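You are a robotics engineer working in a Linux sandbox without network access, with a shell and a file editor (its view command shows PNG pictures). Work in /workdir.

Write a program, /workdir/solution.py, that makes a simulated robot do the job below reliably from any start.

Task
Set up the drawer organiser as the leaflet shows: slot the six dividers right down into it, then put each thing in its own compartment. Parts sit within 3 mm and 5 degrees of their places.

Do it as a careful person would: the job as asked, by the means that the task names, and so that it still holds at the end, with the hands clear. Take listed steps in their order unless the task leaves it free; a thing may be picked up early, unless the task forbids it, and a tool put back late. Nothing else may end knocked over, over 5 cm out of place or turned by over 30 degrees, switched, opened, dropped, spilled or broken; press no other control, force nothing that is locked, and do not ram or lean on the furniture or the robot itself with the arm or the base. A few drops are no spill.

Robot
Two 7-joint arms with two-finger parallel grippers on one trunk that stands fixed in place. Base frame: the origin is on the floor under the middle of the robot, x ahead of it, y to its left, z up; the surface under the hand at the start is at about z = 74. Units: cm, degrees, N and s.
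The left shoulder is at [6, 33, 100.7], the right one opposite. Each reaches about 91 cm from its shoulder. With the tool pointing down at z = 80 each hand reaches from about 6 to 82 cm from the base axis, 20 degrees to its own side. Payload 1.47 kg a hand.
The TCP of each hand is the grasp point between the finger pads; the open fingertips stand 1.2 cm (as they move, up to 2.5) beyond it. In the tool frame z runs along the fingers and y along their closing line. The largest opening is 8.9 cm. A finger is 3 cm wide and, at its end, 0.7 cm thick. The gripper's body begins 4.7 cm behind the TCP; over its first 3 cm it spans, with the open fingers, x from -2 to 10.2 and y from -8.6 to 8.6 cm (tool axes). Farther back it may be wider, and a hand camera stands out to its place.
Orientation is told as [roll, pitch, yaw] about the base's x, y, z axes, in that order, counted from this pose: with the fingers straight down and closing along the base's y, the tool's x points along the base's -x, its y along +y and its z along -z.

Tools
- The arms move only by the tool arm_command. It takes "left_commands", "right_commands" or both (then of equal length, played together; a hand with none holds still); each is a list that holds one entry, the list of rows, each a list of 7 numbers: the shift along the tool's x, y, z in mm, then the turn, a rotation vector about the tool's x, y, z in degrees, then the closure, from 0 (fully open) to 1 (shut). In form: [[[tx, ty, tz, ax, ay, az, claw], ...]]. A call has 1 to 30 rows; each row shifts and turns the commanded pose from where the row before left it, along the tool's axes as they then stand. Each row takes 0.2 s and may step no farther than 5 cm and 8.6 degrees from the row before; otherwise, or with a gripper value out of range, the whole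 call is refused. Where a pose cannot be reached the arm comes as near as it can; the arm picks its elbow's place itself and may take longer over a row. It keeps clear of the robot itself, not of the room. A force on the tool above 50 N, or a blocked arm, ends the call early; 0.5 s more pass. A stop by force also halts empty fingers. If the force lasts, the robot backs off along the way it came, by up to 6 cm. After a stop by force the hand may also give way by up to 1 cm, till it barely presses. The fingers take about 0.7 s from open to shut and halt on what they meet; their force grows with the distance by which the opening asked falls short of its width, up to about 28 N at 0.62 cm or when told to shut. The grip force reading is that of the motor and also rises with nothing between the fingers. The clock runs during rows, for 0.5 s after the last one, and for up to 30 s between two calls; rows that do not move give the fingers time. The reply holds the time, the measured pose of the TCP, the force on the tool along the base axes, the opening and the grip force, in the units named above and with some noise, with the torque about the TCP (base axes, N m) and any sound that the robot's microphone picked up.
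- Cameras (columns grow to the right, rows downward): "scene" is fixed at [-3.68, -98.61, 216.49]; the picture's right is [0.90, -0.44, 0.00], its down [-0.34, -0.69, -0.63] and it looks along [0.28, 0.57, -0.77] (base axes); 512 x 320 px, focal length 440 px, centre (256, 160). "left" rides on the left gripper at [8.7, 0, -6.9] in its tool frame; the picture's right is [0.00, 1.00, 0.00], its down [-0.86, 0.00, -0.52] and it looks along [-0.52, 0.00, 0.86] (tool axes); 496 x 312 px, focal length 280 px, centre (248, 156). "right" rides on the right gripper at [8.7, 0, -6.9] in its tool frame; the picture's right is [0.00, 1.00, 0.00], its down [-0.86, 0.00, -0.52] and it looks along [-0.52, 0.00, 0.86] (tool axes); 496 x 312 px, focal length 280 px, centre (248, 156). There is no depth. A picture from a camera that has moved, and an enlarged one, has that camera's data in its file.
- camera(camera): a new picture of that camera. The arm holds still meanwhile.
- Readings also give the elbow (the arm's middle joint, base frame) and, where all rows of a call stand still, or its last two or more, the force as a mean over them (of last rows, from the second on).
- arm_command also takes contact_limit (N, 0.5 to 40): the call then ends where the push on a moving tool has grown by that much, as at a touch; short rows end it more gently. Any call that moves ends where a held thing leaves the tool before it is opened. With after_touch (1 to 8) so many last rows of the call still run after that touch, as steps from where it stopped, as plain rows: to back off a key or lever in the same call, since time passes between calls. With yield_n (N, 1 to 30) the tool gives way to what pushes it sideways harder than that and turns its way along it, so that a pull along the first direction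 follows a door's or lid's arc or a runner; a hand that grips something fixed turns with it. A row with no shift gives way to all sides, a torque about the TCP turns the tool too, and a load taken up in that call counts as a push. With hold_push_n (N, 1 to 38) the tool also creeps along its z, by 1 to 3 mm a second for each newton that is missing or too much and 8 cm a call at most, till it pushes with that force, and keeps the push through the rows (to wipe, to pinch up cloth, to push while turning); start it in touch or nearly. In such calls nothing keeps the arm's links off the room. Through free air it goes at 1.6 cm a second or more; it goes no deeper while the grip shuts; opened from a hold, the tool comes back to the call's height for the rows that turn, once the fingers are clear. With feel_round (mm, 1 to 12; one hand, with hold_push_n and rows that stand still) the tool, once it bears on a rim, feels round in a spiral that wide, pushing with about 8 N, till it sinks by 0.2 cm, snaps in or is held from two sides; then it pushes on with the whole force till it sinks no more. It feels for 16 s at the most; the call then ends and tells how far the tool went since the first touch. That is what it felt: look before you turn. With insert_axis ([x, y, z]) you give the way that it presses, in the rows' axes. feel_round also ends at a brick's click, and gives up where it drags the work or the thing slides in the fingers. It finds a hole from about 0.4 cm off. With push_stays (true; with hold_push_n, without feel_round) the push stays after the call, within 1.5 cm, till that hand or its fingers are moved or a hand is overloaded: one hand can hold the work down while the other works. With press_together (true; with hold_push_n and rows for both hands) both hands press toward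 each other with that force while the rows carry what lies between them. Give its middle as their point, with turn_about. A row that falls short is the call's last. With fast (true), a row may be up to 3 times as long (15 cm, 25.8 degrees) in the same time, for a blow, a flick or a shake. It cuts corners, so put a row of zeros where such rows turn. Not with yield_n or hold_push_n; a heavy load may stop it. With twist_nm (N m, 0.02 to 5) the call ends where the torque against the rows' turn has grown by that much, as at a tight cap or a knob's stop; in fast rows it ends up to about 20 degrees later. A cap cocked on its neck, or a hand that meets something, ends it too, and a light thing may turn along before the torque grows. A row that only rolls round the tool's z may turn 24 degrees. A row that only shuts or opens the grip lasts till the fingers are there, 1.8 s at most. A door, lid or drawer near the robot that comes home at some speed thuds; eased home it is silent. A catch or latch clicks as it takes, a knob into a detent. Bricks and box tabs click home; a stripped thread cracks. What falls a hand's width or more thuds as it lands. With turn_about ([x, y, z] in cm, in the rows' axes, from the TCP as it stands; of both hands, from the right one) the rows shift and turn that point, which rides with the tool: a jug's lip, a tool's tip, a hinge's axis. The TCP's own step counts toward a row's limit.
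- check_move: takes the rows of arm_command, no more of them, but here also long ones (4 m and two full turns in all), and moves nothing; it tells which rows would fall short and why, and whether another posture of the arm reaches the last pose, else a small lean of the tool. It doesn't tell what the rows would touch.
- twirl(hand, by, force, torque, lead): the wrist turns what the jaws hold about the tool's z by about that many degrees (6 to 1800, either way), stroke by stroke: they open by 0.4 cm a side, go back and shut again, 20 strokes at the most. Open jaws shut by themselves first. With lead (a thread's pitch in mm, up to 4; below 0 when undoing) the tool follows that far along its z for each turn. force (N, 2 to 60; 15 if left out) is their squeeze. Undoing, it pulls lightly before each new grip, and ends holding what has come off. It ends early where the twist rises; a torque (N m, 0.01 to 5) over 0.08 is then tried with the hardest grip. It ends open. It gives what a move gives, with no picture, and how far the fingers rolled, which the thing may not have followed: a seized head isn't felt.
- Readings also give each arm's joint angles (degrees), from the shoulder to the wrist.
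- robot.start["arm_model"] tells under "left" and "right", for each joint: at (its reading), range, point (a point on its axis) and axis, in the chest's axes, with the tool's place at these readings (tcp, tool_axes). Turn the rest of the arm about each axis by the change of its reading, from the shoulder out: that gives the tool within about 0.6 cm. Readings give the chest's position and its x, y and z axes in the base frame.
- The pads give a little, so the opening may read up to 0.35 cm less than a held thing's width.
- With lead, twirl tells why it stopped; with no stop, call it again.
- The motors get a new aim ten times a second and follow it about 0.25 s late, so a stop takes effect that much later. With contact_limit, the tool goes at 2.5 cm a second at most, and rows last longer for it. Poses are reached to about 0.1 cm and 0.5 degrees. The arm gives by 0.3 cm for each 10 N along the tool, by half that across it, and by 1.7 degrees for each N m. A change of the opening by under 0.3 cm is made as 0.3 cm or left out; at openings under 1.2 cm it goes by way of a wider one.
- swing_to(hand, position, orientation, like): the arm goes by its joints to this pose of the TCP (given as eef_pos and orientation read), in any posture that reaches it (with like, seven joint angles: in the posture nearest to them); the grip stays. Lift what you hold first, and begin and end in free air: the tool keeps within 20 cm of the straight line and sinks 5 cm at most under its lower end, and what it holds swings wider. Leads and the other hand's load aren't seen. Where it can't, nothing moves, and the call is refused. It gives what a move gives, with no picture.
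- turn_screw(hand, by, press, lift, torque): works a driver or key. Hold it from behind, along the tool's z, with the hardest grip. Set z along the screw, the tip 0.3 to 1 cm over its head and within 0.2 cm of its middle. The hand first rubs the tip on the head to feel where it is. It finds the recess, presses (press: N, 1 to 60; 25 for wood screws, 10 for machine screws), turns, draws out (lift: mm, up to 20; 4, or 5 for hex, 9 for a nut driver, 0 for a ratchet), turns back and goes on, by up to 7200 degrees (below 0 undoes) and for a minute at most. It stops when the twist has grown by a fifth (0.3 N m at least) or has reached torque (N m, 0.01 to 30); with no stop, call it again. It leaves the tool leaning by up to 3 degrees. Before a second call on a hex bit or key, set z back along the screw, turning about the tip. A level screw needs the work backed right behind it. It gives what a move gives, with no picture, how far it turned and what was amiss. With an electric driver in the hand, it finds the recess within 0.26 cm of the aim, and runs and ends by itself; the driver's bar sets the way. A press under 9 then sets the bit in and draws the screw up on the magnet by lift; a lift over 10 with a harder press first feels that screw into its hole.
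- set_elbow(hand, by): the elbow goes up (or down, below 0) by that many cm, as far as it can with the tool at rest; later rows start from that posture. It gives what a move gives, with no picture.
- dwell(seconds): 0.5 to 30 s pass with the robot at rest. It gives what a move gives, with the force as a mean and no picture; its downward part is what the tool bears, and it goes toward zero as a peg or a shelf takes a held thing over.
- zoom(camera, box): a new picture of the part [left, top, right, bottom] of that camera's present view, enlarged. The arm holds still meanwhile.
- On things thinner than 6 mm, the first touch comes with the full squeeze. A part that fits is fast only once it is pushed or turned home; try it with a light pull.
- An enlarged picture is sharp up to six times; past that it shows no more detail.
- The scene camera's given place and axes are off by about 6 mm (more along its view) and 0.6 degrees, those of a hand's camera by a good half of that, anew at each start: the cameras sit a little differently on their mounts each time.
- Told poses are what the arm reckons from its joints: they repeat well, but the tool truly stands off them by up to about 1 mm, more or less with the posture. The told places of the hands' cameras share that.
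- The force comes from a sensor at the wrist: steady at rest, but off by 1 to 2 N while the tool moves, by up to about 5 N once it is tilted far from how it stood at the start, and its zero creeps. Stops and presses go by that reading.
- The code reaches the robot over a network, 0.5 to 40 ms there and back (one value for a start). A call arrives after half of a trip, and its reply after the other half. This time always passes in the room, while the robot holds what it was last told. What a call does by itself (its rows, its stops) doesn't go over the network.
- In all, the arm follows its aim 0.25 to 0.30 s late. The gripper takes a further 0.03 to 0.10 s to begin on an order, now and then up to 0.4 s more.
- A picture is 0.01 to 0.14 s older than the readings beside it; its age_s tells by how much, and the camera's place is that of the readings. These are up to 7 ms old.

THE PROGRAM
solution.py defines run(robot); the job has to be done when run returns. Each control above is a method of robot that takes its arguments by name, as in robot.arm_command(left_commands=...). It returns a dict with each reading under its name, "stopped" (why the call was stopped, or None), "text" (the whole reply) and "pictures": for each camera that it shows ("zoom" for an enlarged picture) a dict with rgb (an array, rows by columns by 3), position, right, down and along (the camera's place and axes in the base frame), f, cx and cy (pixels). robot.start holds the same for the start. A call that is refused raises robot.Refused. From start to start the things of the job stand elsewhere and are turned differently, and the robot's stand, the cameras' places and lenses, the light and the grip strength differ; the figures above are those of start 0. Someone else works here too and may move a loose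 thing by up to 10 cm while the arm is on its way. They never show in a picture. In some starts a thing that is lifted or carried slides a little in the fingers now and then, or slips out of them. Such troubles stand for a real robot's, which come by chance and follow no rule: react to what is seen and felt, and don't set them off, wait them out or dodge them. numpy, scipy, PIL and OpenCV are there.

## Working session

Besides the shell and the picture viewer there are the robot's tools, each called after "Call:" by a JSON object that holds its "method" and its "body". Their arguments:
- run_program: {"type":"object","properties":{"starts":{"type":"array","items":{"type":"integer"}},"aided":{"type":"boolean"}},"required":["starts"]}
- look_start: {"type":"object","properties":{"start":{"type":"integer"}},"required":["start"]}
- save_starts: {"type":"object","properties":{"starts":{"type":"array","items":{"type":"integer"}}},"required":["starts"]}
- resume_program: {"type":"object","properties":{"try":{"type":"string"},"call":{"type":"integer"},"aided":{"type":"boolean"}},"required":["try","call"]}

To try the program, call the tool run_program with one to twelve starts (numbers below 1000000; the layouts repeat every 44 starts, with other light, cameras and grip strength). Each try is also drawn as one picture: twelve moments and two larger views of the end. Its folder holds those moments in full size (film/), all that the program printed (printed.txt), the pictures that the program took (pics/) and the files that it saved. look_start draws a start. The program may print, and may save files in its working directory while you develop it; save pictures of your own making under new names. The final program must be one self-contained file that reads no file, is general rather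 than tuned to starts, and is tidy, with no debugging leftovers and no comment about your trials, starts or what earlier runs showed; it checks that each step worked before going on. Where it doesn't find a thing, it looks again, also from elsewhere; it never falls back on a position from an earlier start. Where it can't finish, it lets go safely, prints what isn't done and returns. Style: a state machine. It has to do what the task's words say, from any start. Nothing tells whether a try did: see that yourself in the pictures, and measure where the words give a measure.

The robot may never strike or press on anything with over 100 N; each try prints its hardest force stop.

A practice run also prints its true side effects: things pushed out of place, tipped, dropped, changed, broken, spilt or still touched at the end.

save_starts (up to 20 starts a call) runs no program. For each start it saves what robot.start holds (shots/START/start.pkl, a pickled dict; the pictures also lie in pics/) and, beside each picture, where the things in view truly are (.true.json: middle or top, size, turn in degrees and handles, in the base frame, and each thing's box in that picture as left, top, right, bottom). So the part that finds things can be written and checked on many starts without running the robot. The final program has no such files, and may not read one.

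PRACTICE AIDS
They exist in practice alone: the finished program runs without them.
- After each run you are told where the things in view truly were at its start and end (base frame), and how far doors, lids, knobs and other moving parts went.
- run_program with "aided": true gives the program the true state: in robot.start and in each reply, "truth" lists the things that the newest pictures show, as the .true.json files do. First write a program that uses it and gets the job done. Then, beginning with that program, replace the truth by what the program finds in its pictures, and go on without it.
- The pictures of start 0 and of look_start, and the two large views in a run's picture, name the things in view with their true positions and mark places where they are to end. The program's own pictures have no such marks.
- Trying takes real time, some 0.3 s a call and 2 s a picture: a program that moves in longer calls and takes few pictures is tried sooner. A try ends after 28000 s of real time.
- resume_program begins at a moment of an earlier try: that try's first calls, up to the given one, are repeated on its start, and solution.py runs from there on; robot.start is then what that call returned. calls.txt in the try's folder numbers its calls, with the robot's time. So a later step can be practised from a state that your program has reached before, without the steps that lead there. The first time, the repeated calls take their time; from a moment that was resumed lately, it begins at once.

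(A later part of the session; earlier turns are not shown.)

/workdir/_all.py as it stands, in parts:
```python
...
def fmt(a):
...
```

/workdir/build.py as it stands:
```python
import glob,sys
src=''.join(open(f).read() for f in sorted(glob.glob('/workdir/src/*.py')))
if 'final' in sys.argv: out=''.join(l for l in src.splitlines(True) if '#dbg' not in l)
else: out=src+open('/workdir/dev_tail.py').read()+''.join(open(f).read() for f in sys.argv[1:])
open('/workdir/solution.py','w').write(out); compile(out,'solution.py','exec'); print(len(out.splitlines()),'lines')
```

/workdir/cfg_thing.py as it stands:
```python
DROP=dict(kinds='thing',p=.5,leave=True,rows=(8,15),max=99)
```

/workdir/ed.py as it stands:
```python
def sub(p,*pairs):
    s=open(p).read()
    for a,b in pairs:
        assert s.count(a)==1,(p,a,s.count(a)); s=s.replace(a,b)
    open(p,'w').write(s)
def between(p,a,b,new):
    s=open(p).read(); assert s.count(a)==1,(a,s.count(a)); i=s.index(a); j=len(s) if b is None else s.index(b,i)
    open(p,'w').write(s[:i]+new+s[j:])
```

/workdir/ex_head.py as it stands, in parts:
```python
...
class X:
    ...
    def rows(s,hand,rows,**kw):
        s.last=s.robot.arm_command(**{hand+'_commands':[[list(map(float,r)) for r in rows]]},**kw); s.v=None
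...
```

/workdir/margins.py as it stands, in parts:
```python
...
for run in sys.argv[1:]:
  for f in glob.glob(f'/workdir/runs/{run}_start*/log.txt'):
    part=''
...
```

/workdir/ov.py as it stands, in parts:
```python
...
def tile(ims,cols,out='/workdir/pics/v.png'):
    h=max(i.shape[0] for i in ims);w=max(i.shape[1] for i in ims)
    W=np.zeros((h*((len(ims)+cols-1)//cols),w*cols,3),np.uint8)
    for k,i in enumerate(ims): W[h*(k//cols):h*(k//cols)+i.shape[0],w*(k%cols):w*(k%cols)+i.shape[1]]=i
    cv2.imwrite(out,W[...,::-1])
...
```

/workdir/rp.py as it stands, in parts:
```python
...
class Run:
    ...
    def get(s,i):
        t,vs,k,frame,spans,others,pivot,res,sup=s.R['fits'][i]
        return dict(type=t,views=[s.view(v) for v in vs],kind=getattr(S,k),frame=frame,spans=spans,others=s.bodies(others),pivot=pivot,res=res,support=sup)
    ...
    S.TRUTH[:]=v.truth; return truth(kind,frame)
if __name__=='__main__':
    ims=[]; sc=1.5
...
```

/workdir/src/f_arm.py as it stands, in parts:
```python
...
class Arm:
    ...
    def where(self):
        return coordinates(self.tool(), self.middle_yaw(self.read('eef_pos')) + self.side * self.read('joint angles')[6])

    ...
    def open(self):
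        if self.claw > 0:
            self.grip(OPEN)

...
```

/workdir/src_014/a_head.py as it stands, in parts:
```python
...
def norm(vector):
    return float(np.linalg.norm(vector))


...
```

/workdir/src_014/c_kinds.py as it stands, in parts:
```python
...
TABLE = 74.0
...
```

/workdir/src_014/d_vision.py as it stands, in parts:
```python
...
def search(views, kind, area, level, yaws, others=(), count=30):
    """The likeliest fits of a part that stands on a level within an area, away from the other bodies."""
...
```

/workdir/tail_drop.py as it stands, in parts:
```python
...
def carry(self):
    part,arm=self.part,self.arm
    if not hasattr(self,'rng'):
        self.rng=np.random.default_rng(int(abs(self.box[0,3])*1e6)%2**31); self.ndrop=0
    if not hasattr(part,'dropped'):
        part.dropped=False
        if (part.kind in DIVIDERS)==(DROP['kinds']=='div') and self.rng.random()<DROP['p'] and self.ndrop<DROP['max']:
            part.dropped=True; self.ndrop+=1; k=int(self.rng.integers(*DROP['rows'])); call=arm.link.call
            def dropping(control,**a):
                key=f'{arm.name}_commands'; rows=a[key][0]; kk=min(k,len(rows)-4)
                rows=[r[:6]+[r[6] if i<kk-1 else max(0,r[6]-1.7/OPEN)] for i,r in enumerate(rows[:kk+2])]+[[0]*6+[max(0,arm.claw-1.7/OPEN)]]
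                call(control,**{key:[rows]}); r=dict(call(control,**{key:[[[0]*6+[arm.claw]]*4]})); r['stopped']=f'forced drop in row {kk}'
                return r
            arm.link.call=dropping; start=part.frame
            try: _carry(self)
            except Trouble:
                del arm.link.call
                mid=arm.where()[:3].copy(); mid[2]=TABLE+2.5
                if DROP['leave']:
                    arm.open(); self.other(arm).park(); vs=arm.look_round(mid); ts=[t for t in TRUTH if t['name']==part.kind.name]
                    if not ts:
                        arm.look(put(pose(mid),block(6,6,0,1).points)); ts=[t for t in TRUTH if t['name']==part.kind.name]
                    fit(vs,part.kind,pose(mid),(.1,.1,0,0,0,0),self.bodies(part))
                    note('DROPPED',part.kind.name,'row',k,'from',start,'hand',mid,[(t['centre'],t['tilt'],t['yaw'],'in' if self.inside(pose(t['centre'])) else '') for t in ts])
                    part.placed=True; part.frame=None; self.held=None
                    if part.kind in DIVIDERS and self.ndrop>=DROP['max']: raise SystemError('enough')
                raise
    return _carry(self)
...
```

Call:
{"method": "run_program", "body": {"starts": [0,2,4,6,9,11,13,16,17], "aided": true}}

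```text
start 0: the program ran to its end; ended at 323 s after 165 calls; force stops 0; side effects: none; picture: runs/015_start0/film.png
truly, at the start (base frame, cm): drawer organiser middle [45.9, 5.0, 75.8], turned -90.0 degrees; long divider middle [49.5, 43.5, 76.0], turned 0.0 degrees; long divider middle [49.5, 40.3, 76.0], turned 0.0 degrees; cross divider middle [49.5, 37.1, 76.0], turned 0.0 degrees; cross divider middle [49.5, 33.9, 76.0], turned 0.0 degrees; cross divider middle [49.5, 30.7, 76.0], turned 0.0 degrees; short divider middle [49.5, 27.5, 76.0], turned 0.0 degrees; memo cube middle [45.2, -27.1, 76.5], turned 46.0 degrees; staple box middle [63.0, -6.7, 76.1], turned -87.0 degrees; paper clip tub middle [36.0, -37.2, 76.4], turned -12.0 degrees; hole punch middle [55.8, -17.7, 76.6], turned 2.0 degrees; address stamp middle [47.7, -37.0, 77.3], turned -68.0 degrees; correction fluid bottle middle [62.4, -1.1, 77.7], turned -57.0 degrees; battery carton middle [37.3, -28.2, 77.0], turned -100.0 degrees; paste pot middle [65.5, 13.6, 77.0], turned -74.0 degrees; block rubber middle [57.4, -36.3, 75.4], turned -113.0 degrees
truly, at the end (base frame, cm): drawer organiser middle [45.9, 4.9, 75.8], turned -90.0 degrees; long divider middle [43.3, 4.8, 75.9], turned -90.0 degrees; long divider middle [49.6, 40.9, 75.9], turned -3.0 degrees; cross divider middle [49.5, 37.1, 76.0], turned 0.0 degrees; cross divider middle [49.0, 32.8, 75.9], turned 0.0 degrees; cross divider middle [49.5, 30.7, 76.0], turned 0.0 degrees; short divider middle [49.5, 27.5, 76.0], turned 0.0 degrees; staple box middle [63.0, -6.7, 76.1], turned -87.0 degrees; paper clip tub middle [36.0, -37.2, 76.4], turned -12.0 degrees; hole punch middle [55.8, -17.7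, 76.6], turned 2.0 degrees; address stamp middle [47.7, -37.0, 77.3], turned -68.0 degrees; correction fluid bottle middle [62.4, -1.1, 77.7], turned -57.0 degrees; paste pot middle [65.5, 13.6, 77.0], turned -74.0 degrees; block rubber middle [57.4, -36.3, 75.4], turned -113.0 degrees; washi tape roll middle [57.1, -27.0, 75.9], turned -88.0 degrees; drawing pin box middle [63.0, 21.3, 76.1], turned -86.0 degrees
Slot: the left hand was stopped: forced drop in row 7
Slot: the left hand was stopped: forced drop in row 8
Pick: the left hand was stopped: stopped in row 10 (left hand): the force on the tool changed by as much as was asked; the commanded pose now lies on the row's line, as far along as the tool got
Pick: the left hand was stopped: stopped in row 6 (left hand): the force on the tool changed by as much as was asked; the commanded pose now lies on the row's line, as far along as the tool got
Not done: cross divider, cross divider, short divider, stamp tin, washi tape roll, drawing pin box, twine spool, rubber band tub, block rubber, paste pot, battery carton, address stamp, correction fluid bottle, staple box, paper clip tub, memo cube, hole punch

start 2: the program ran to its end; ended at 451 s after 245 calls; force stops 0; side effects: none; picture: runs/015_start2/film.png
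truly, at the start (base frame, cm): drawer organiser middle [52.0, 4.4, 75.8], turned -90.0 degrees; long divider middle [59.5, 38.5, 76.0], turned 0.0 degrees; long divider middle [59.5, 35.3, 76.0], turned 0.0 degrees; cross divider middle [59.5, 32.1, 76.0], turned 0.0 degrees; cross divider middle [59.5, 28.9, 76.0], turned 0.0 degrees; cross divider middle [59.5, 25.7, 76.0], turned 0.0 degrees; short divider middle [59.5, 22.5, 76.0], turned 0.0 degrees; memo cube middle [58.7, -31.0, 76.5], turned -81.0 degrees; staple box middle [73.0, -11.7, 76.1], turned -87.0 degrees; paper clip tub middle [49.3, -40.2, 76.4], turned -90.0 degrees; hole punch middle [67.8, -21.2, 76.6], turned 0.0 degrees; address stamp middle [59.0, -40.2, 77.3], turned -70.0 degrees; correction fluid bottle middle [73.0, -4.7, 77.7], turned -90.0 degrees; battery carton middle [49.0, -31.0, 77.0], turned -102.0 degrees; paste pot middle [73.0, 9.3, 77.0], turned -90.0 degrees; block rubber middle [66.1, -41.1, 75.4], turned -56.0 degrees
truly, at the end (base frame, cm): drawer organiser middle [52.1, 4.4, 75.8], turned -90.0 degrees; long divider middle [49.5, 4.4, 75.9], turned -90.0 degrees; long divider middle [59.5, 36.3, 75.9], turned -3.0 degrees; cross divider middle [56.6, 19.8, 75.4], turned 0.0 degrees; cross divider middle [52.1, 7.6, 75.9], turned 0.0 degrees; cross divider middle [52.1, 12.4, 75.9], turned 0.0 degrees; short divider middle [59.2, 22.6, 76.0], turned 0.0 degrees; memo cube middle [58.7, -31.0, 76.5], turned -81.0 degrees; staple box middle [73.0, -11.7, 76.1], turned -87.0 degrees; paper clip tub middle [49.3, -40.2, 76.4], turned -90.0 degrees; hole punch middle [67.8, -21.2, 76.6], turned 0.0 degrees; address stamp middle [59.0, -40.2, 77.3], turned -70.0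 degrees; correction fluid bottle middle [73.0, -4.7, 77.7], turned -90.0 degrees; battery carton middle [49.0, -31.0, 77.0], turned -102.0 degrees; paste pot middle [73.0, 9.3, 77.0], turned -90.0 degrees; block rubber middle [66.1, -41.1, 75.4], turned -56.0 degrees
Slot: the left hand was stopped: forced drop in row 7
Pick: the left hand was stopped: stopped in row 6 (left hand): the force on the tool changed by as much as was asked; the commanded pose now lies on the row's line, as far along as the tool got
Slot: the left hand was stopped: forced drop in row 12
CRASH

start 4: the program ran to its end; ended at 296 s after 141 calls; force stops 0; side effects: none; picture: runs/015_start4/film.png
truly, at the start (base frame, cm): drawer organiser middle [48.9, 18.0, 75.8], turned -91.0 degrees; long divider middle [54.8, 53.7, 76.0], turned 0.0 degrees; long divider middle [54.8, 50.5, 76.0], turned 0.0 degrees; cross divider middle [54.8, 47.3, 76.0], turned 0.0 degrees; cross divider middle [54.9, 44.1, 76.0], turned 0.0 degrees; cross divider middle [54.9, 40.9, 76.0], turned 0.0 degrees; short divider middle [54.9, 37.7, 76.0], turned 0.0 degrees; memo cube middle [57.0, -16.9, 76.5], turned -82.0 degrees; staple box middle [68.0, 3.3, 76.1], turned -87.0 degrees; paper clip tub middle [44.3, -25.2, 76.4], turned -90.0 degrees; hole punch middle [62.8, -6.2, 76.6], turned 0.0 degrees; address stamp middle [56.3, -26.8, 77.3], turned -159.0 degrees; correction fluid bottle middle [69.6, 9.2, 77.7], turned -162.0 degrees; battery carton middle [44.0, -16.0, 77.0], turned -102.0 degrees; paste pot middle [68.0, 24.3, 77.0], turned -90.0 degrees; block rubber middle [63.8, -24.8, 75.4], turned -115.0 degrees
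truly, at the end (base frame, cm): drawer organiser middle [48.9, 18.0, 75.8], turned -91.0 degrees; long divider middle [54.6, 53.7, 76.0], turned 0.0 degrees; long divider middle [54.0, 50.2, 75.9], turned -2.0 degrees; cross divider middle [54.8, 47.2, 76.0], turned 0.0 degrees; cross divider middle [54.9, 44.1, 76.0], turned 0.0 degrees; cross divider middle [53.1, 36.6, 77.1], turned 0.0 degrees; short divider middle [54.9, 37.7, 76.0], turned 0.0 degrees; memo cube middle [57.0, -16.9, 76.5], turned -82.0 degrees; staple box middle [68.0, 3.3, 76.1], turned -87.0 degrees; hole punch middle [62.8, -6.2, 76.6], turned 0.0 degrees; address stamp middle [56.3, -26.8, 77.3], turned -159.0 degrees; correction fluid bottle middle [69.6, 9.2, 77.7], turned -162.0 degrees; battery carton middle [44.0, -16.0, 77.0], turned -102.0 degrees; paste pot middle [68.0, 24.3, 77.0], turned -90.0 degrees; block rubber middle [63.8, -24.8, 75.4], turned -115.0 degrees; washi tape roll middle [63.8, -15.5, 75.9], turned -90.0 degrees
Slot: the left hand was stopped: forced drop in row 8
Slot: the left hand was stopped: forced drop in row 5
Pick: the left hand was stopped: stopped in row 5 (left hand): the force on the tool changed by as much as was asked; the commanded pose now lies on the row's line, as far along as the tool got
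CRASH

start 6: the program ran to its end; ended at 411 s after 219 calls; force stops 0; side effects: none; picture: runs/015_start6/film.png
truly, at the start (base frame, cm): drawer organiser middle [42.9, 15.1, 75.8], turned -93.0 degrees; long divider middle [47.5, 54.4, 76.0], turned -1.0 degrees; long divider middle [47.5, 51.2, 76.0], turned -1.0 degrees; cross divider middle [47.5, 48.0, 76.0], turned -1.0 degrees; cross divider middle [47.4, 44.8, 76.0], turned -1.0 degrees; cross divider middle [47.4, 41.6, 76.0], turned -1.0 degrees; short divider middle [47.4, 38.4, 76.0], turned -1.0 degrees; memo cube middle [46.7, -17.1, 76.5], turned -79.0 degrees; staple box middle [63.0, 3.3, 76.1], turned -87.0 degrees; paper clip tub middle [37.7, -26.7, 76.4], turned -88.0 degrees; hole punch middle [55.4, -7.0, 76.6], turned 2.0 degrees; address stamp middle [47.3, -26.3, 77.3], turned -68.0 degrees; correction fluid bottle middle [61.9, 8.4, 77.7], turned -87.0 degrees; battery carton middle [37.0, -17.5, 77.0], turned -100.0 degrees; paste pot middle [63.0, 24.3, 77.0], turned -90.0 degrees; block rubber middle [57.1, -25.6, 75.4], turned -113.0 degrees
truly, at the end (base frame, cm): drawer organiser middle [42.8, 15.0, 75.8], turned -93.0 degrees; long divider middle [45.4, 14.9, 75.9], turned -93.0 degrees; long divider middle [40.2, 15.2, 75.9], turned -93.0 degrees; cross divider middle [42.7, 11.8, 75.9], turned -3.0 degrees; cross divider middle [47.5, 44.8, 76.0], turned -1.0 degrees; cross divider middle [47.4, 41.6, 76.0], turned -1.0 degrees; short divider middle [45.4, 6.9, 75.9], turned -3.0 degrees; staple box middle [63.0, 3.3, 76.1], turned -87.0 degrees; hole punch middle [55.4, -7.0, 76.6], turned 2.0 degrees; correction fluid bottle middle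 [61.9, 8.4, 77.7], turned -87.0 degrees; battery carton middle [37.0, -17.5, 77.0], turned -100.0 degrees; paste pot middle [63.0, 24.3, 77.0], turned -90.0 degrees; block rubber middle [57.1, -25.6, 75.4], turned -113.0 degrees; washi tape roll middle [56.8, -16.3, 75.9], turned -88.0 degrees; drawing pin box middle [63.0, 31.3, 76.1], turned -86.0 degrees; rubber band tub middle [46.7, -7.9, 76.7], turned -88.0 degrees
Slot: the left hand was stopped: forced drop in row 5
Slot: the left hand was stopped: forced drop in row 4
CRASH

start 9: the program ran to its end; ended at 298 s after 149 calls; force stops 0; side effects: none; picture: runs/015_start9/film.png
truly, at the start (base frame, cm): drawer organiser middle [52.7, 10.6, 75.8], turned -89.0 degrees; long divider middle [59.5, 48.5, 76.0], turned 0.0 degrees; long divider middle [59.5, 45.3, 76.0], turned 0.0 degrees; cross divider middle [59.5, 42.1, 76.0], turned 0.0 degrees; cross divider middle [59.5, 38.9, 76.0], turned 0.0 degrees; cross divider middle [59.5, 35.7, 76.0], turned 0.0 degrees; short divider middle [59.5, 32.5, 76.0], turned 0.0 degrees; memo cube middle [59.6, -19.8, 76.5], turned -176.0 degrees; staple box middle [73.0, -1.7, 76.1], turned -87.0 degrees; paper clip tub middle [49.3, -30.2, 76.4], turned -90.0 degrees; hole punch middle [67.8, -11.2, 76.6], turned 0.0 degrees; address stamp middle [59.0, -30.2, 77.3], turned -70.0 degrees; correction fluid bottle middle [73.0, 5.3, 77.7], turned -90.0 degrees; battery carton middle [49.0, -21.0, 77.0], turned -102.0 degrees; paste pot middle [73.0, 19.3, 77.0], turned -90.0 degrees; block rubber middle [66.3, -28.9, 75.4], turned 78.0 degrees
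truly, at the end (base frame, cm): drawer organiser middle [52.7, 10.6, 75.8], turned -89.0 degrees; long divider middle [50.1, 10.5, 75.9], turned -89.0 degrees; long divider middle [59.4, 45.3, 76.0], turned 0.0 degrees; cross divider middle [59.5, 42.1, 76.0], turned 0.0 degrees; cross divider middle [59.3, 38.9, 76.0], turned 0.0 degrees; cross divider middle [58.9, 33.5, 77.1], turned 0.0 degrees; short divider middle [59.5, 32.5, 76.0], turned 0.0 degrees; memo cube middle [59.6, -19.8, 76.5], turned -176.0 degrees; staple box middle [73.0, -1.7, 76.1], turned -87.0 degrees; paper clip tub middle [49.3, -30.2, 76.4], turned -90.0 degrees; hole punch middle [67.8, -11.2, 76.6], turned 0.0 degrees; address stamp middle [59.0, -30.2, 77.3], turned -70.0 degrees; correction fluid bottle middle [73.0, 5.3, 77.7], turned -90.0 degrees; battery carton middle [49.0, -21.0, 77.0], turned -102.0 degrees; paste pot middle [73.0, 19.3, 77.0], turned -90.0 degrees; block rubber middle [66.3, -28.9, 75.4], turned 78.0 degrees
Slot: the left hand was stopped: forced drop in row 6
Slot: the left hand was stopped: forced drop in row 4
CRASH

start 11: the program ran to its end; ended at 256 s after 123 calls; force stops 0; side effects: none; picture: runs/015_start11/film.png
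truly, at the start (base frame, cm): drawer organiser middle [48.3, -4.3, 75.8], turned 89.0 degrees; long divider middle [53.2, 34.4, 76.0], turned 2.0 degrees; long divider middle [53.3, 31.2, 76.0], turned 2.0 degrees; cross divider middle [53.4, 28.0, 76.0], turned 2.0 degrees; cross divider middle [53.5, 24.8, 76.0], turned 2.0 degrees; cross divider middle [53.6, 21.6, 76.0], turned 2.0 degrees; short divider middle [53.7, 18.4, 76.0], turned 2.0 degrees; memo cube middle [53.7, -36.0, 76.5], turned -81.0 degrees; staple box middle [68.0, -16.7, 76.1], turned -87.0 degrees; paper clip tub middle [44.3, -45.2, 76.4], turned -90.0 degrees; hole punch middle [62.8, -26.2, 76.6], turned 0.0 degrees; address stamp middle [54.0, -45.2, 77.3], turned -70.0 degrees; correction fluid bottle middle [68.0, -9.7, 77.7], turned -90.0 degrees; battery carton middle [44.0, -36.0, 77.0], turned -102.0 degrees; paste pot middle [68.0, 4.3, 77.0], turned -90.0 degrees; block rubber middle [64.0, -46.7, 75.4], turned 108.0 degrees
truly, at the end (base frame, cm): drawer organiser middle [48.3, -4.3, 75.8], turned 89.0 degrees; long divider middle [52.8, 33.3, 77.1], turned -1.0 degrees; long divider middle [53.1, 31.1, 76.0], turned 2.0 degrees; cross divider middle [53.4, 28.0, 76.0], turned 2.0 degrees; cross divider middle [53.5, 24.8, 76.0], turned 2.0 degrees; cross divider middle [53.0, 18.8, 77.1], turned 2.0 degrees; short divider middle [53.7, 18.4, 76.0], turned 1.0 degrees; memo cube middle [53.7, -36.0, 76.5], turned -81.0 degrees; staple box middle [68.0, -16.7, 76.1], turned -87.0 degrees; paper clip tub middle [44.3, -45.2, 76.4], turned -90.0 degrees; hole punch middle [62.8, -26.2, 76.6], turned 0.0 degrees; address stamp middle [54.0, -45.2, 77.3], turned -70.0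 degrees; correction fluid bottle middle [68.0, -9.7, 77.7], turned -90.0 degrees; battery carton middle [44.0, -36.0, 77.0], turned -102.0 degrees; paste pot middle [68.0, 4.3, 77.0], turned -90.0 degrees; block rubber middle [64.0, -46.7, 75.4], turned 108.0 degrees
Slot: the left hand was stopped: forced drop in row 5
Slot: the left hand was stopped: forced drop in row 7
CRASH

start 13: the program ran to its end; ended at 410 s after 226 calls; force stops 0; side effects: none; picture: runs/015_start13/film.png
truly, at the start (base frame, cm): drawer organiser middle [55.3, 14.0, 75.8], turned -94.0 degrees; long divider middle [59.5, 53.5, 76.0], turned 0.0 degrees; long divider middle [59.5, 50.3, 76.0], turned 0.0 degrees; cross divider middle [59.5, 47.1, 76.0], turned 0.0 degrees; cross divider middle [59.5, 43.9, 76.0], turned 0.0 degrees; cross divider middle [59.5, 40.7, 76.0], turned 0.0 degrees; short divider middle [59.5, 37.5, 76.0], turned 0.0 degrees; memo cube middle [52.4, -19.6, 76.5], turned 92.0 degrees; staple box middle [73.0, 3.3, 76.1], turned -87.0 degrees; paper clip tub middle [48.6, -27.7, 76.4], turned -89.0 degrees; hole punch middle [66.8, -8.4, 76.6], turned 1.0 degrees; address stamp middle [60.4, -18.1, 77.3], turned 96.0 degrees; correction fluid bottle middle [76.0, 8.9, 77.7], turned -64.0 degrees; battery carton middle [45.5, -20.1, 77.0], turned 100.0 degrees; paste pot middle [73.0, 24.3, 77.0], turned -90.0 degrees; block rubber middle [68.1, -27.0, 75.4], turned -114.0 degrees
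truly, at the end (base frame, cm): drawer organiser middle [55.3, 13.9, 75.8], turned -94.0 degrees; long divider middle [52.7, 14.1, 75.9], turned -94.0 degrees; long divider middle [57.9, 13.7, 75.9], turned -94.0 degrees; cross divider middle [55.1, 10.7, 75.9], turned -4.0 degrees; cross divider middle [57.4, 32.4, 74.2], turned -3.0 degrees; cross divider middle [55.5, 17.1, 75.9], turned -4.0 degrees; short divider middle [57.8, 5.6, 75.9], turned -4.0 degrees; memo cube middle [52.4, -19.6, 76.5], turned 92.0 degrees; staple box middle [73.0, 3.3, 76.1], turned -87.0 degrees; paper clip tub middle [48.6, -27.7, 76.4], turned -89.0 degrees; hole punch middle [66.8, -8.4, 76.6], turned 1.0 degrees; address stamp middle [60.4, -18.1, 77.3], turned 96.0 degrees; correction fluid bottle middle [76.0, 8.9, 77.7], turned -64.0 degrees; battery carton middle [45.5, -20.1, 77.0], turned 100.0 degrees; paste pot middle [73.0, 24.3, 77.0], turned -90.0 degrees; block rubber middle [68.1, -27.0, 75.4], turned -114.0 degrees
Slot: the left hand was stopped: forced drop in row 12
CRASH

start 16: the program ran to its end; ended at 362 s after 184 calls; force stops 0; side effects: none; picture: runs/015_start16/film.png
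truly, at the start (base frame, cm): drawer organiser middle [44.6, 7.8, 75.8], turned -91.0 degrees; long divider middle [49.2, 44.4, 76.0], turned 1.0 degrees; long divider middle [49.3, 41.2, 76.0], turned 1.0 degrees; cross divider middle [49.4, 38.0, 76.0], turned 1.0 degrees; cross divider middle [49.5, 34.8, 76.0], turned 1.0 degrees; cross divider middle [49.5, 31.6, 76.0], turned 1.0 degrees; short divider middle [49.6, 28.4, 76.0], turned 1.0 degrees; memo cube middle [50.8, -24.8, 76.5], turned 57.0 degrees; staple box middle [63.0, -6.7, 76.1], turned -87.0 degrees; paper clip tub middle [40.8, -37.7, 76.4], turned -128.0 degrees; hole punch middle [57.8, -16.2, 76.6], turned 0.0 degrees; address stamp middle [48.8, -32.9, 77.3], turned 14.0 degrees; correction fluid bottle middle [63.0, 0.3, 77.7], turned -90.0 degrees; battery carton middle [39.0, -26.0, 77.0], turned -102.0 degrees; paste pot middle [61.0, 15.6, 77.0], turned -164.0 degrees; block rubber middle [56.9, -34.9, 75.4], turned 54.0 degrees
truly, at the end (base frame, cm): drawer organiser middle [44.5, 7.7, 75.8], turned -90.0 degrees; long divider middle [42.0, 7.7, 75.9], turned -91.0 degrees; long divider middle [48.6, 34.1, 77.6], turned -11.0 degrees; cross divider middle [48.5, 34.6, 78.0], turned 1.0 degrees; cross divider middle [49.5, 34.8, 76.0], turned 1.0 degrees; cross divider middle [49.5, 31.6, 76.0], turned 1.0 degrees; short divider middle [49.6, 28.4, 76.0], turned 1.0 degrees; memo cube middle [50.8, -24.8, 76.5], turned 57.0 degrees; staple box middle [63.0, -6.7, 76.1], turned -87.0 degrees; paper clip tub middle [40.8, -37.7, 76.4], turned -128.0 degrees; hole punch middle [57.8, -16.2, 76.6], turned 0.0 degrees; correction fluid bottle middle [63.0, 0.3, 77.7], turned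 -90.0 degrees; battery carton middle [39.0, -26.0, 77.0], turned -102.0 degrees; paste pot middle [61.0, 15.6, 77.0], turned -164.0 degrees; drawing pin box middle [63.0, 21.3, 76.1], turned -86.0 degrees; rubber band tub middle [49.0, -16.8, 76.7], turned -90.0 degrees
Slot: the left hand was stopped: forced drop in row 9
Pick: the left hand was stopped: stopped in row 6 (left hand): the force on the tool changed by as much as was asked; the commanded pose now lies on the row's line, as far along as the tool got
Slot: the left hand was stopped: forced drop in row 9
Pick: the cross divider is not where it was
Pick: the left hand was stopped: stopped in row 5 (left hand): the force on the tool changed by as much as was asked; the commanded pose now lies on the row's line, as far along as the tool got
Not done: cross divider, cross divider, short divider, stamp tin, washi tape roll, drawing pin box, twine spool, rubber band tub, block rubber, paste pot, battery carton, address stamp, correction fluid bottle, staple box, paper clip tub, memo cube, hole punch

start 17: the program ran to its end; ended at 335 s after 174 calls; force stops 0; side effects: none; picture: runs/015_start17/film.png
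truly, at the start (base frame, cm): drawer organiser middle [38.7, 5.6, 75.8], turned -88.0 degrees; long divider middle [43.3, 44.1, 76.0], turned 2.0 degrees; long divider middle [43.4, 40.9, 76.0], turned 2.0 degrees; cross divider middle [43.5, 37.7, 76.0], turned 2.0 degrees; cross divider middle [43.6, 34.5, 76.0], turned 2.0 degrees; cross divider middle [43.7, 31.3, 76.0], turned 2.0 degrees; short divider middle [43.9, 28.1, 76.0], turned 2.0 degrees; memo cube middle [47.0, -25.8, 76.5], turned -168.0 degrees; staple box middle [58.0, -6.7, 76.1], turned -87.0 degrees; paper clip tub middle [34.3, -35.2, 76.4], turned -90.0 degrees; hole punch middle [52.8, -16.2, 76.6], turned 0.0 degrees; address stamp middle [42.8, -36.2, 77.3], turned -106.0 degrees; correction fluid bottle middle [58.0, 0.3, 77.7], turned -90.0 degrees; battery carton middle [34.0, -26.0, 77.0], turned -102.0 degrees; paste pot middle [58.0, 14.3, 77.0], turned -90.0 degrees; block rubber middle [51.7, -33.8, 75.4], turned 110.0 degrees
truly, at the end (base frame, cm): drawer organiser middle [38.7, 5.6, 75.8], turned -89.0 degrees; long divider middle [36.1, 5.5, 75.9], turned -89.0 degrees; long divider middle [42.4, 33.0, 77.6], turned -11.0 degrees; cross divider middle [43.1, 36.8, 77.1], turned 1.0 degrees; cross divider middle [43.6, 34.4, 76.0], turned 2.0 degrees; cross divider middle [43.7, 31.3, 76.0], turned 2.0 degrees; short divider middle [43.9, 28.1, 76.0], turned 2.0 degrees; memo cube middle [47.0, -25.8, 76.5], turned -168.0 degrees; staple box middle [58.0, -6.7, 76.1], turned -87.0 degrees; paper clip tub middle [34.3, -35.2, 76.4], turned -90.0 degrees; hole punch middle [52.8, -16.2, 76.6], turned 0.0 degrees; address stamp middle [42.8, -36.2, 77.3], turned -106.0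 degrees; correction fluid bottle middle [58.0, 0.3, 77.7], turned -90.0 degrees; battery carton middle [34.0, -26.0, 77.0], turned -102.0 degrees; paste pot middle [58.0, 14.3, 77.0], turned -90.0 degrees; block rubber middle [51.7, -33.8, 75.4], turned 110.0 degrees
Slot: the left hand was stopped: forced drop in row 9
Slot: the left hand was stopped: forced drop in row 7
Pick: the left hand was stopped: stopped in row 6 (left hand): the force on the tool changed by as much as was asked; the commanded pose now lies on the row's line, as far along as the tool got
Pick: the cross divider is not where it was
Not done: cross divider, cross divider, short divider, stamp tin, washi tape roll, drawing pin box, twine spool, rubber band tub, block rubber, paste pot, battery carton, address stamp, correction fluid bottle, staple box, paper clip tub, memo cube, hole punch
```

```bash
cd /workdir && grep -h "Error" runs/015_start*/log.txt | sort | uniq -c; cat > t22.py <<'E'
from rp import *
import re,os
def drops(run):
  for d in sorted(glob.glob(f'/workdir/runs/{run}_start*')):
    r=Run(os.path.basename(d))
    for l in open(d+'/log.txt'):
        if 'DROPPED' in l:
            i=int(l.split()[1][1:]); m=re.search(r'DROPPED (.*) row (\d+) from <(\S+) (\S+) .*hand \[(\S+) (\S+) \S+\] (.*)',l)
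            t=[(np.array([float(a) for a in x[:3]]),int(x[3]),float(x[4])) for x in re.findall(r'\[\[([-\d.]+) (\S+) (\S+)\] (\d+) (\S+) (\w*)\]',m[7])]
            hand=np.array([float(m[5]),float(m[6]),76.5])
            t=min(t,key=lambda t:norm((t[0]-hand)[:2])-min(t[1],10)) if t else None
            yield os.path.basename(d),r,i,m[1],int(m[2]),t,hand
if __name__=='__main__':
    ims=[];rows=[]
    for name,r,i,k,row,t,hand in drops(sys.argv[1]):
        rows.append((row,k[:8],*((t[1],round(t[0][2]-74,1),fmt((t[0]-hand)[:2])) if t else ('?',))))
        if not t or t[1]>4 or t[0][2]-74-r.get(i)['kind'].size[2]/2>1:
            v=r.get(i)['views'][int(sys.argv[2])]; im=(v.rgb*255).astype(np.uint8)[10:250,60:436].copy(); cv2.putText(im,f'{k[:12]} r{row} t{t[1] if t else "?"} {name[9:]}:{i}',(3,14),0,.5,(255,255,0)); ims.append(im)
    for x in sorted(rows): print(*x,end=' | ')
    print(len(rows),len(ims)); tile(ims,4)
E
python t22.py 015 2
```

```text
      4     if part.kind in DIVIDERS and self.ndrop>=DROP['max']: raise SystemError('enough')
      2     if self.part.kind not in DIVIDERS: raise SystemError('enough')
      6 SystemError: enough
4 cross di 0 2.0 [0.02 0.80] | 4 cross di 0 2.0 [0.17 0.77] | 4 short di 0 2.0 [-2.15 0.92] | 5 cross di 0 2.0 [0.42 -0.81] | 5 long div 0 2.0 [-0.02 2.23] | 5 long div 0 2.0 [0.37 2.38] | 6 long div 0 2.0 [0.59 4.95] | 7 cross di 10 2.0 [1.63 3.86] | 7 long div 0 2.0 [1.40 3.90] | 7 long div 0 3.1 [0.06 6.19] | 7 long div 0 3.1 [0.91 6.40] | 8 cross di 0 3.1 [1.94 6.22] | 8 cross di 0 3.1 [2.11 6.55] | 8 cross di 90 1.9 [1.06 8.10] | 8 long div 0 3.1 [0.07 7.43] | 9 cross di 0 2.0 [2.48 4.78] | 9 cross di 0 3.1 [2.36 6.41] | 9 long div 90 3.6 [-0.03 5.05] | 9 long div 90 3.6 [-0.39 4.11] | 12 cross di 0 1.9 [-2.89 -0.59] | 12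 cross di 90 0.2 [1.15 8.05] | 21 11
```

View /workdir/pics/v.png

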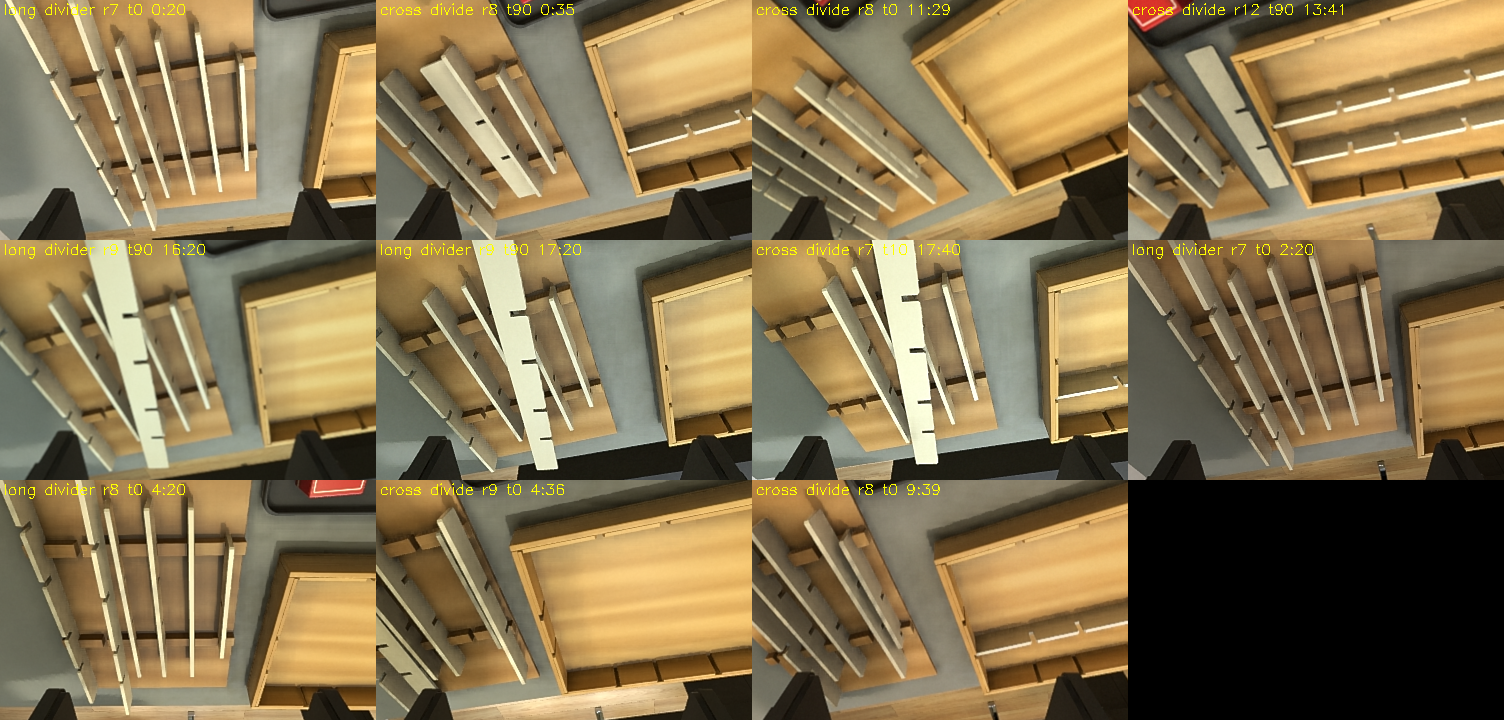

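```bash
cd /workdir && sed -i 's/rows=(8,15)/rows=(9,15)/' cfg_thing.py && python - <<'E'
from ed import *
sub('tail_drop.py',("mid=arm.where()[:3].copy(); mid[2]=TABLE+2.5","mid=arm.where()[:3].copy(); mid[2]=TABLE+2.5; back=(start[:3,3]-mid)*[1,1,0]; mid+=back*min(1,4/norm(back))"))
E
python build.py cfg_thing.py tail_drop.py
```

```text
1527 lines
```

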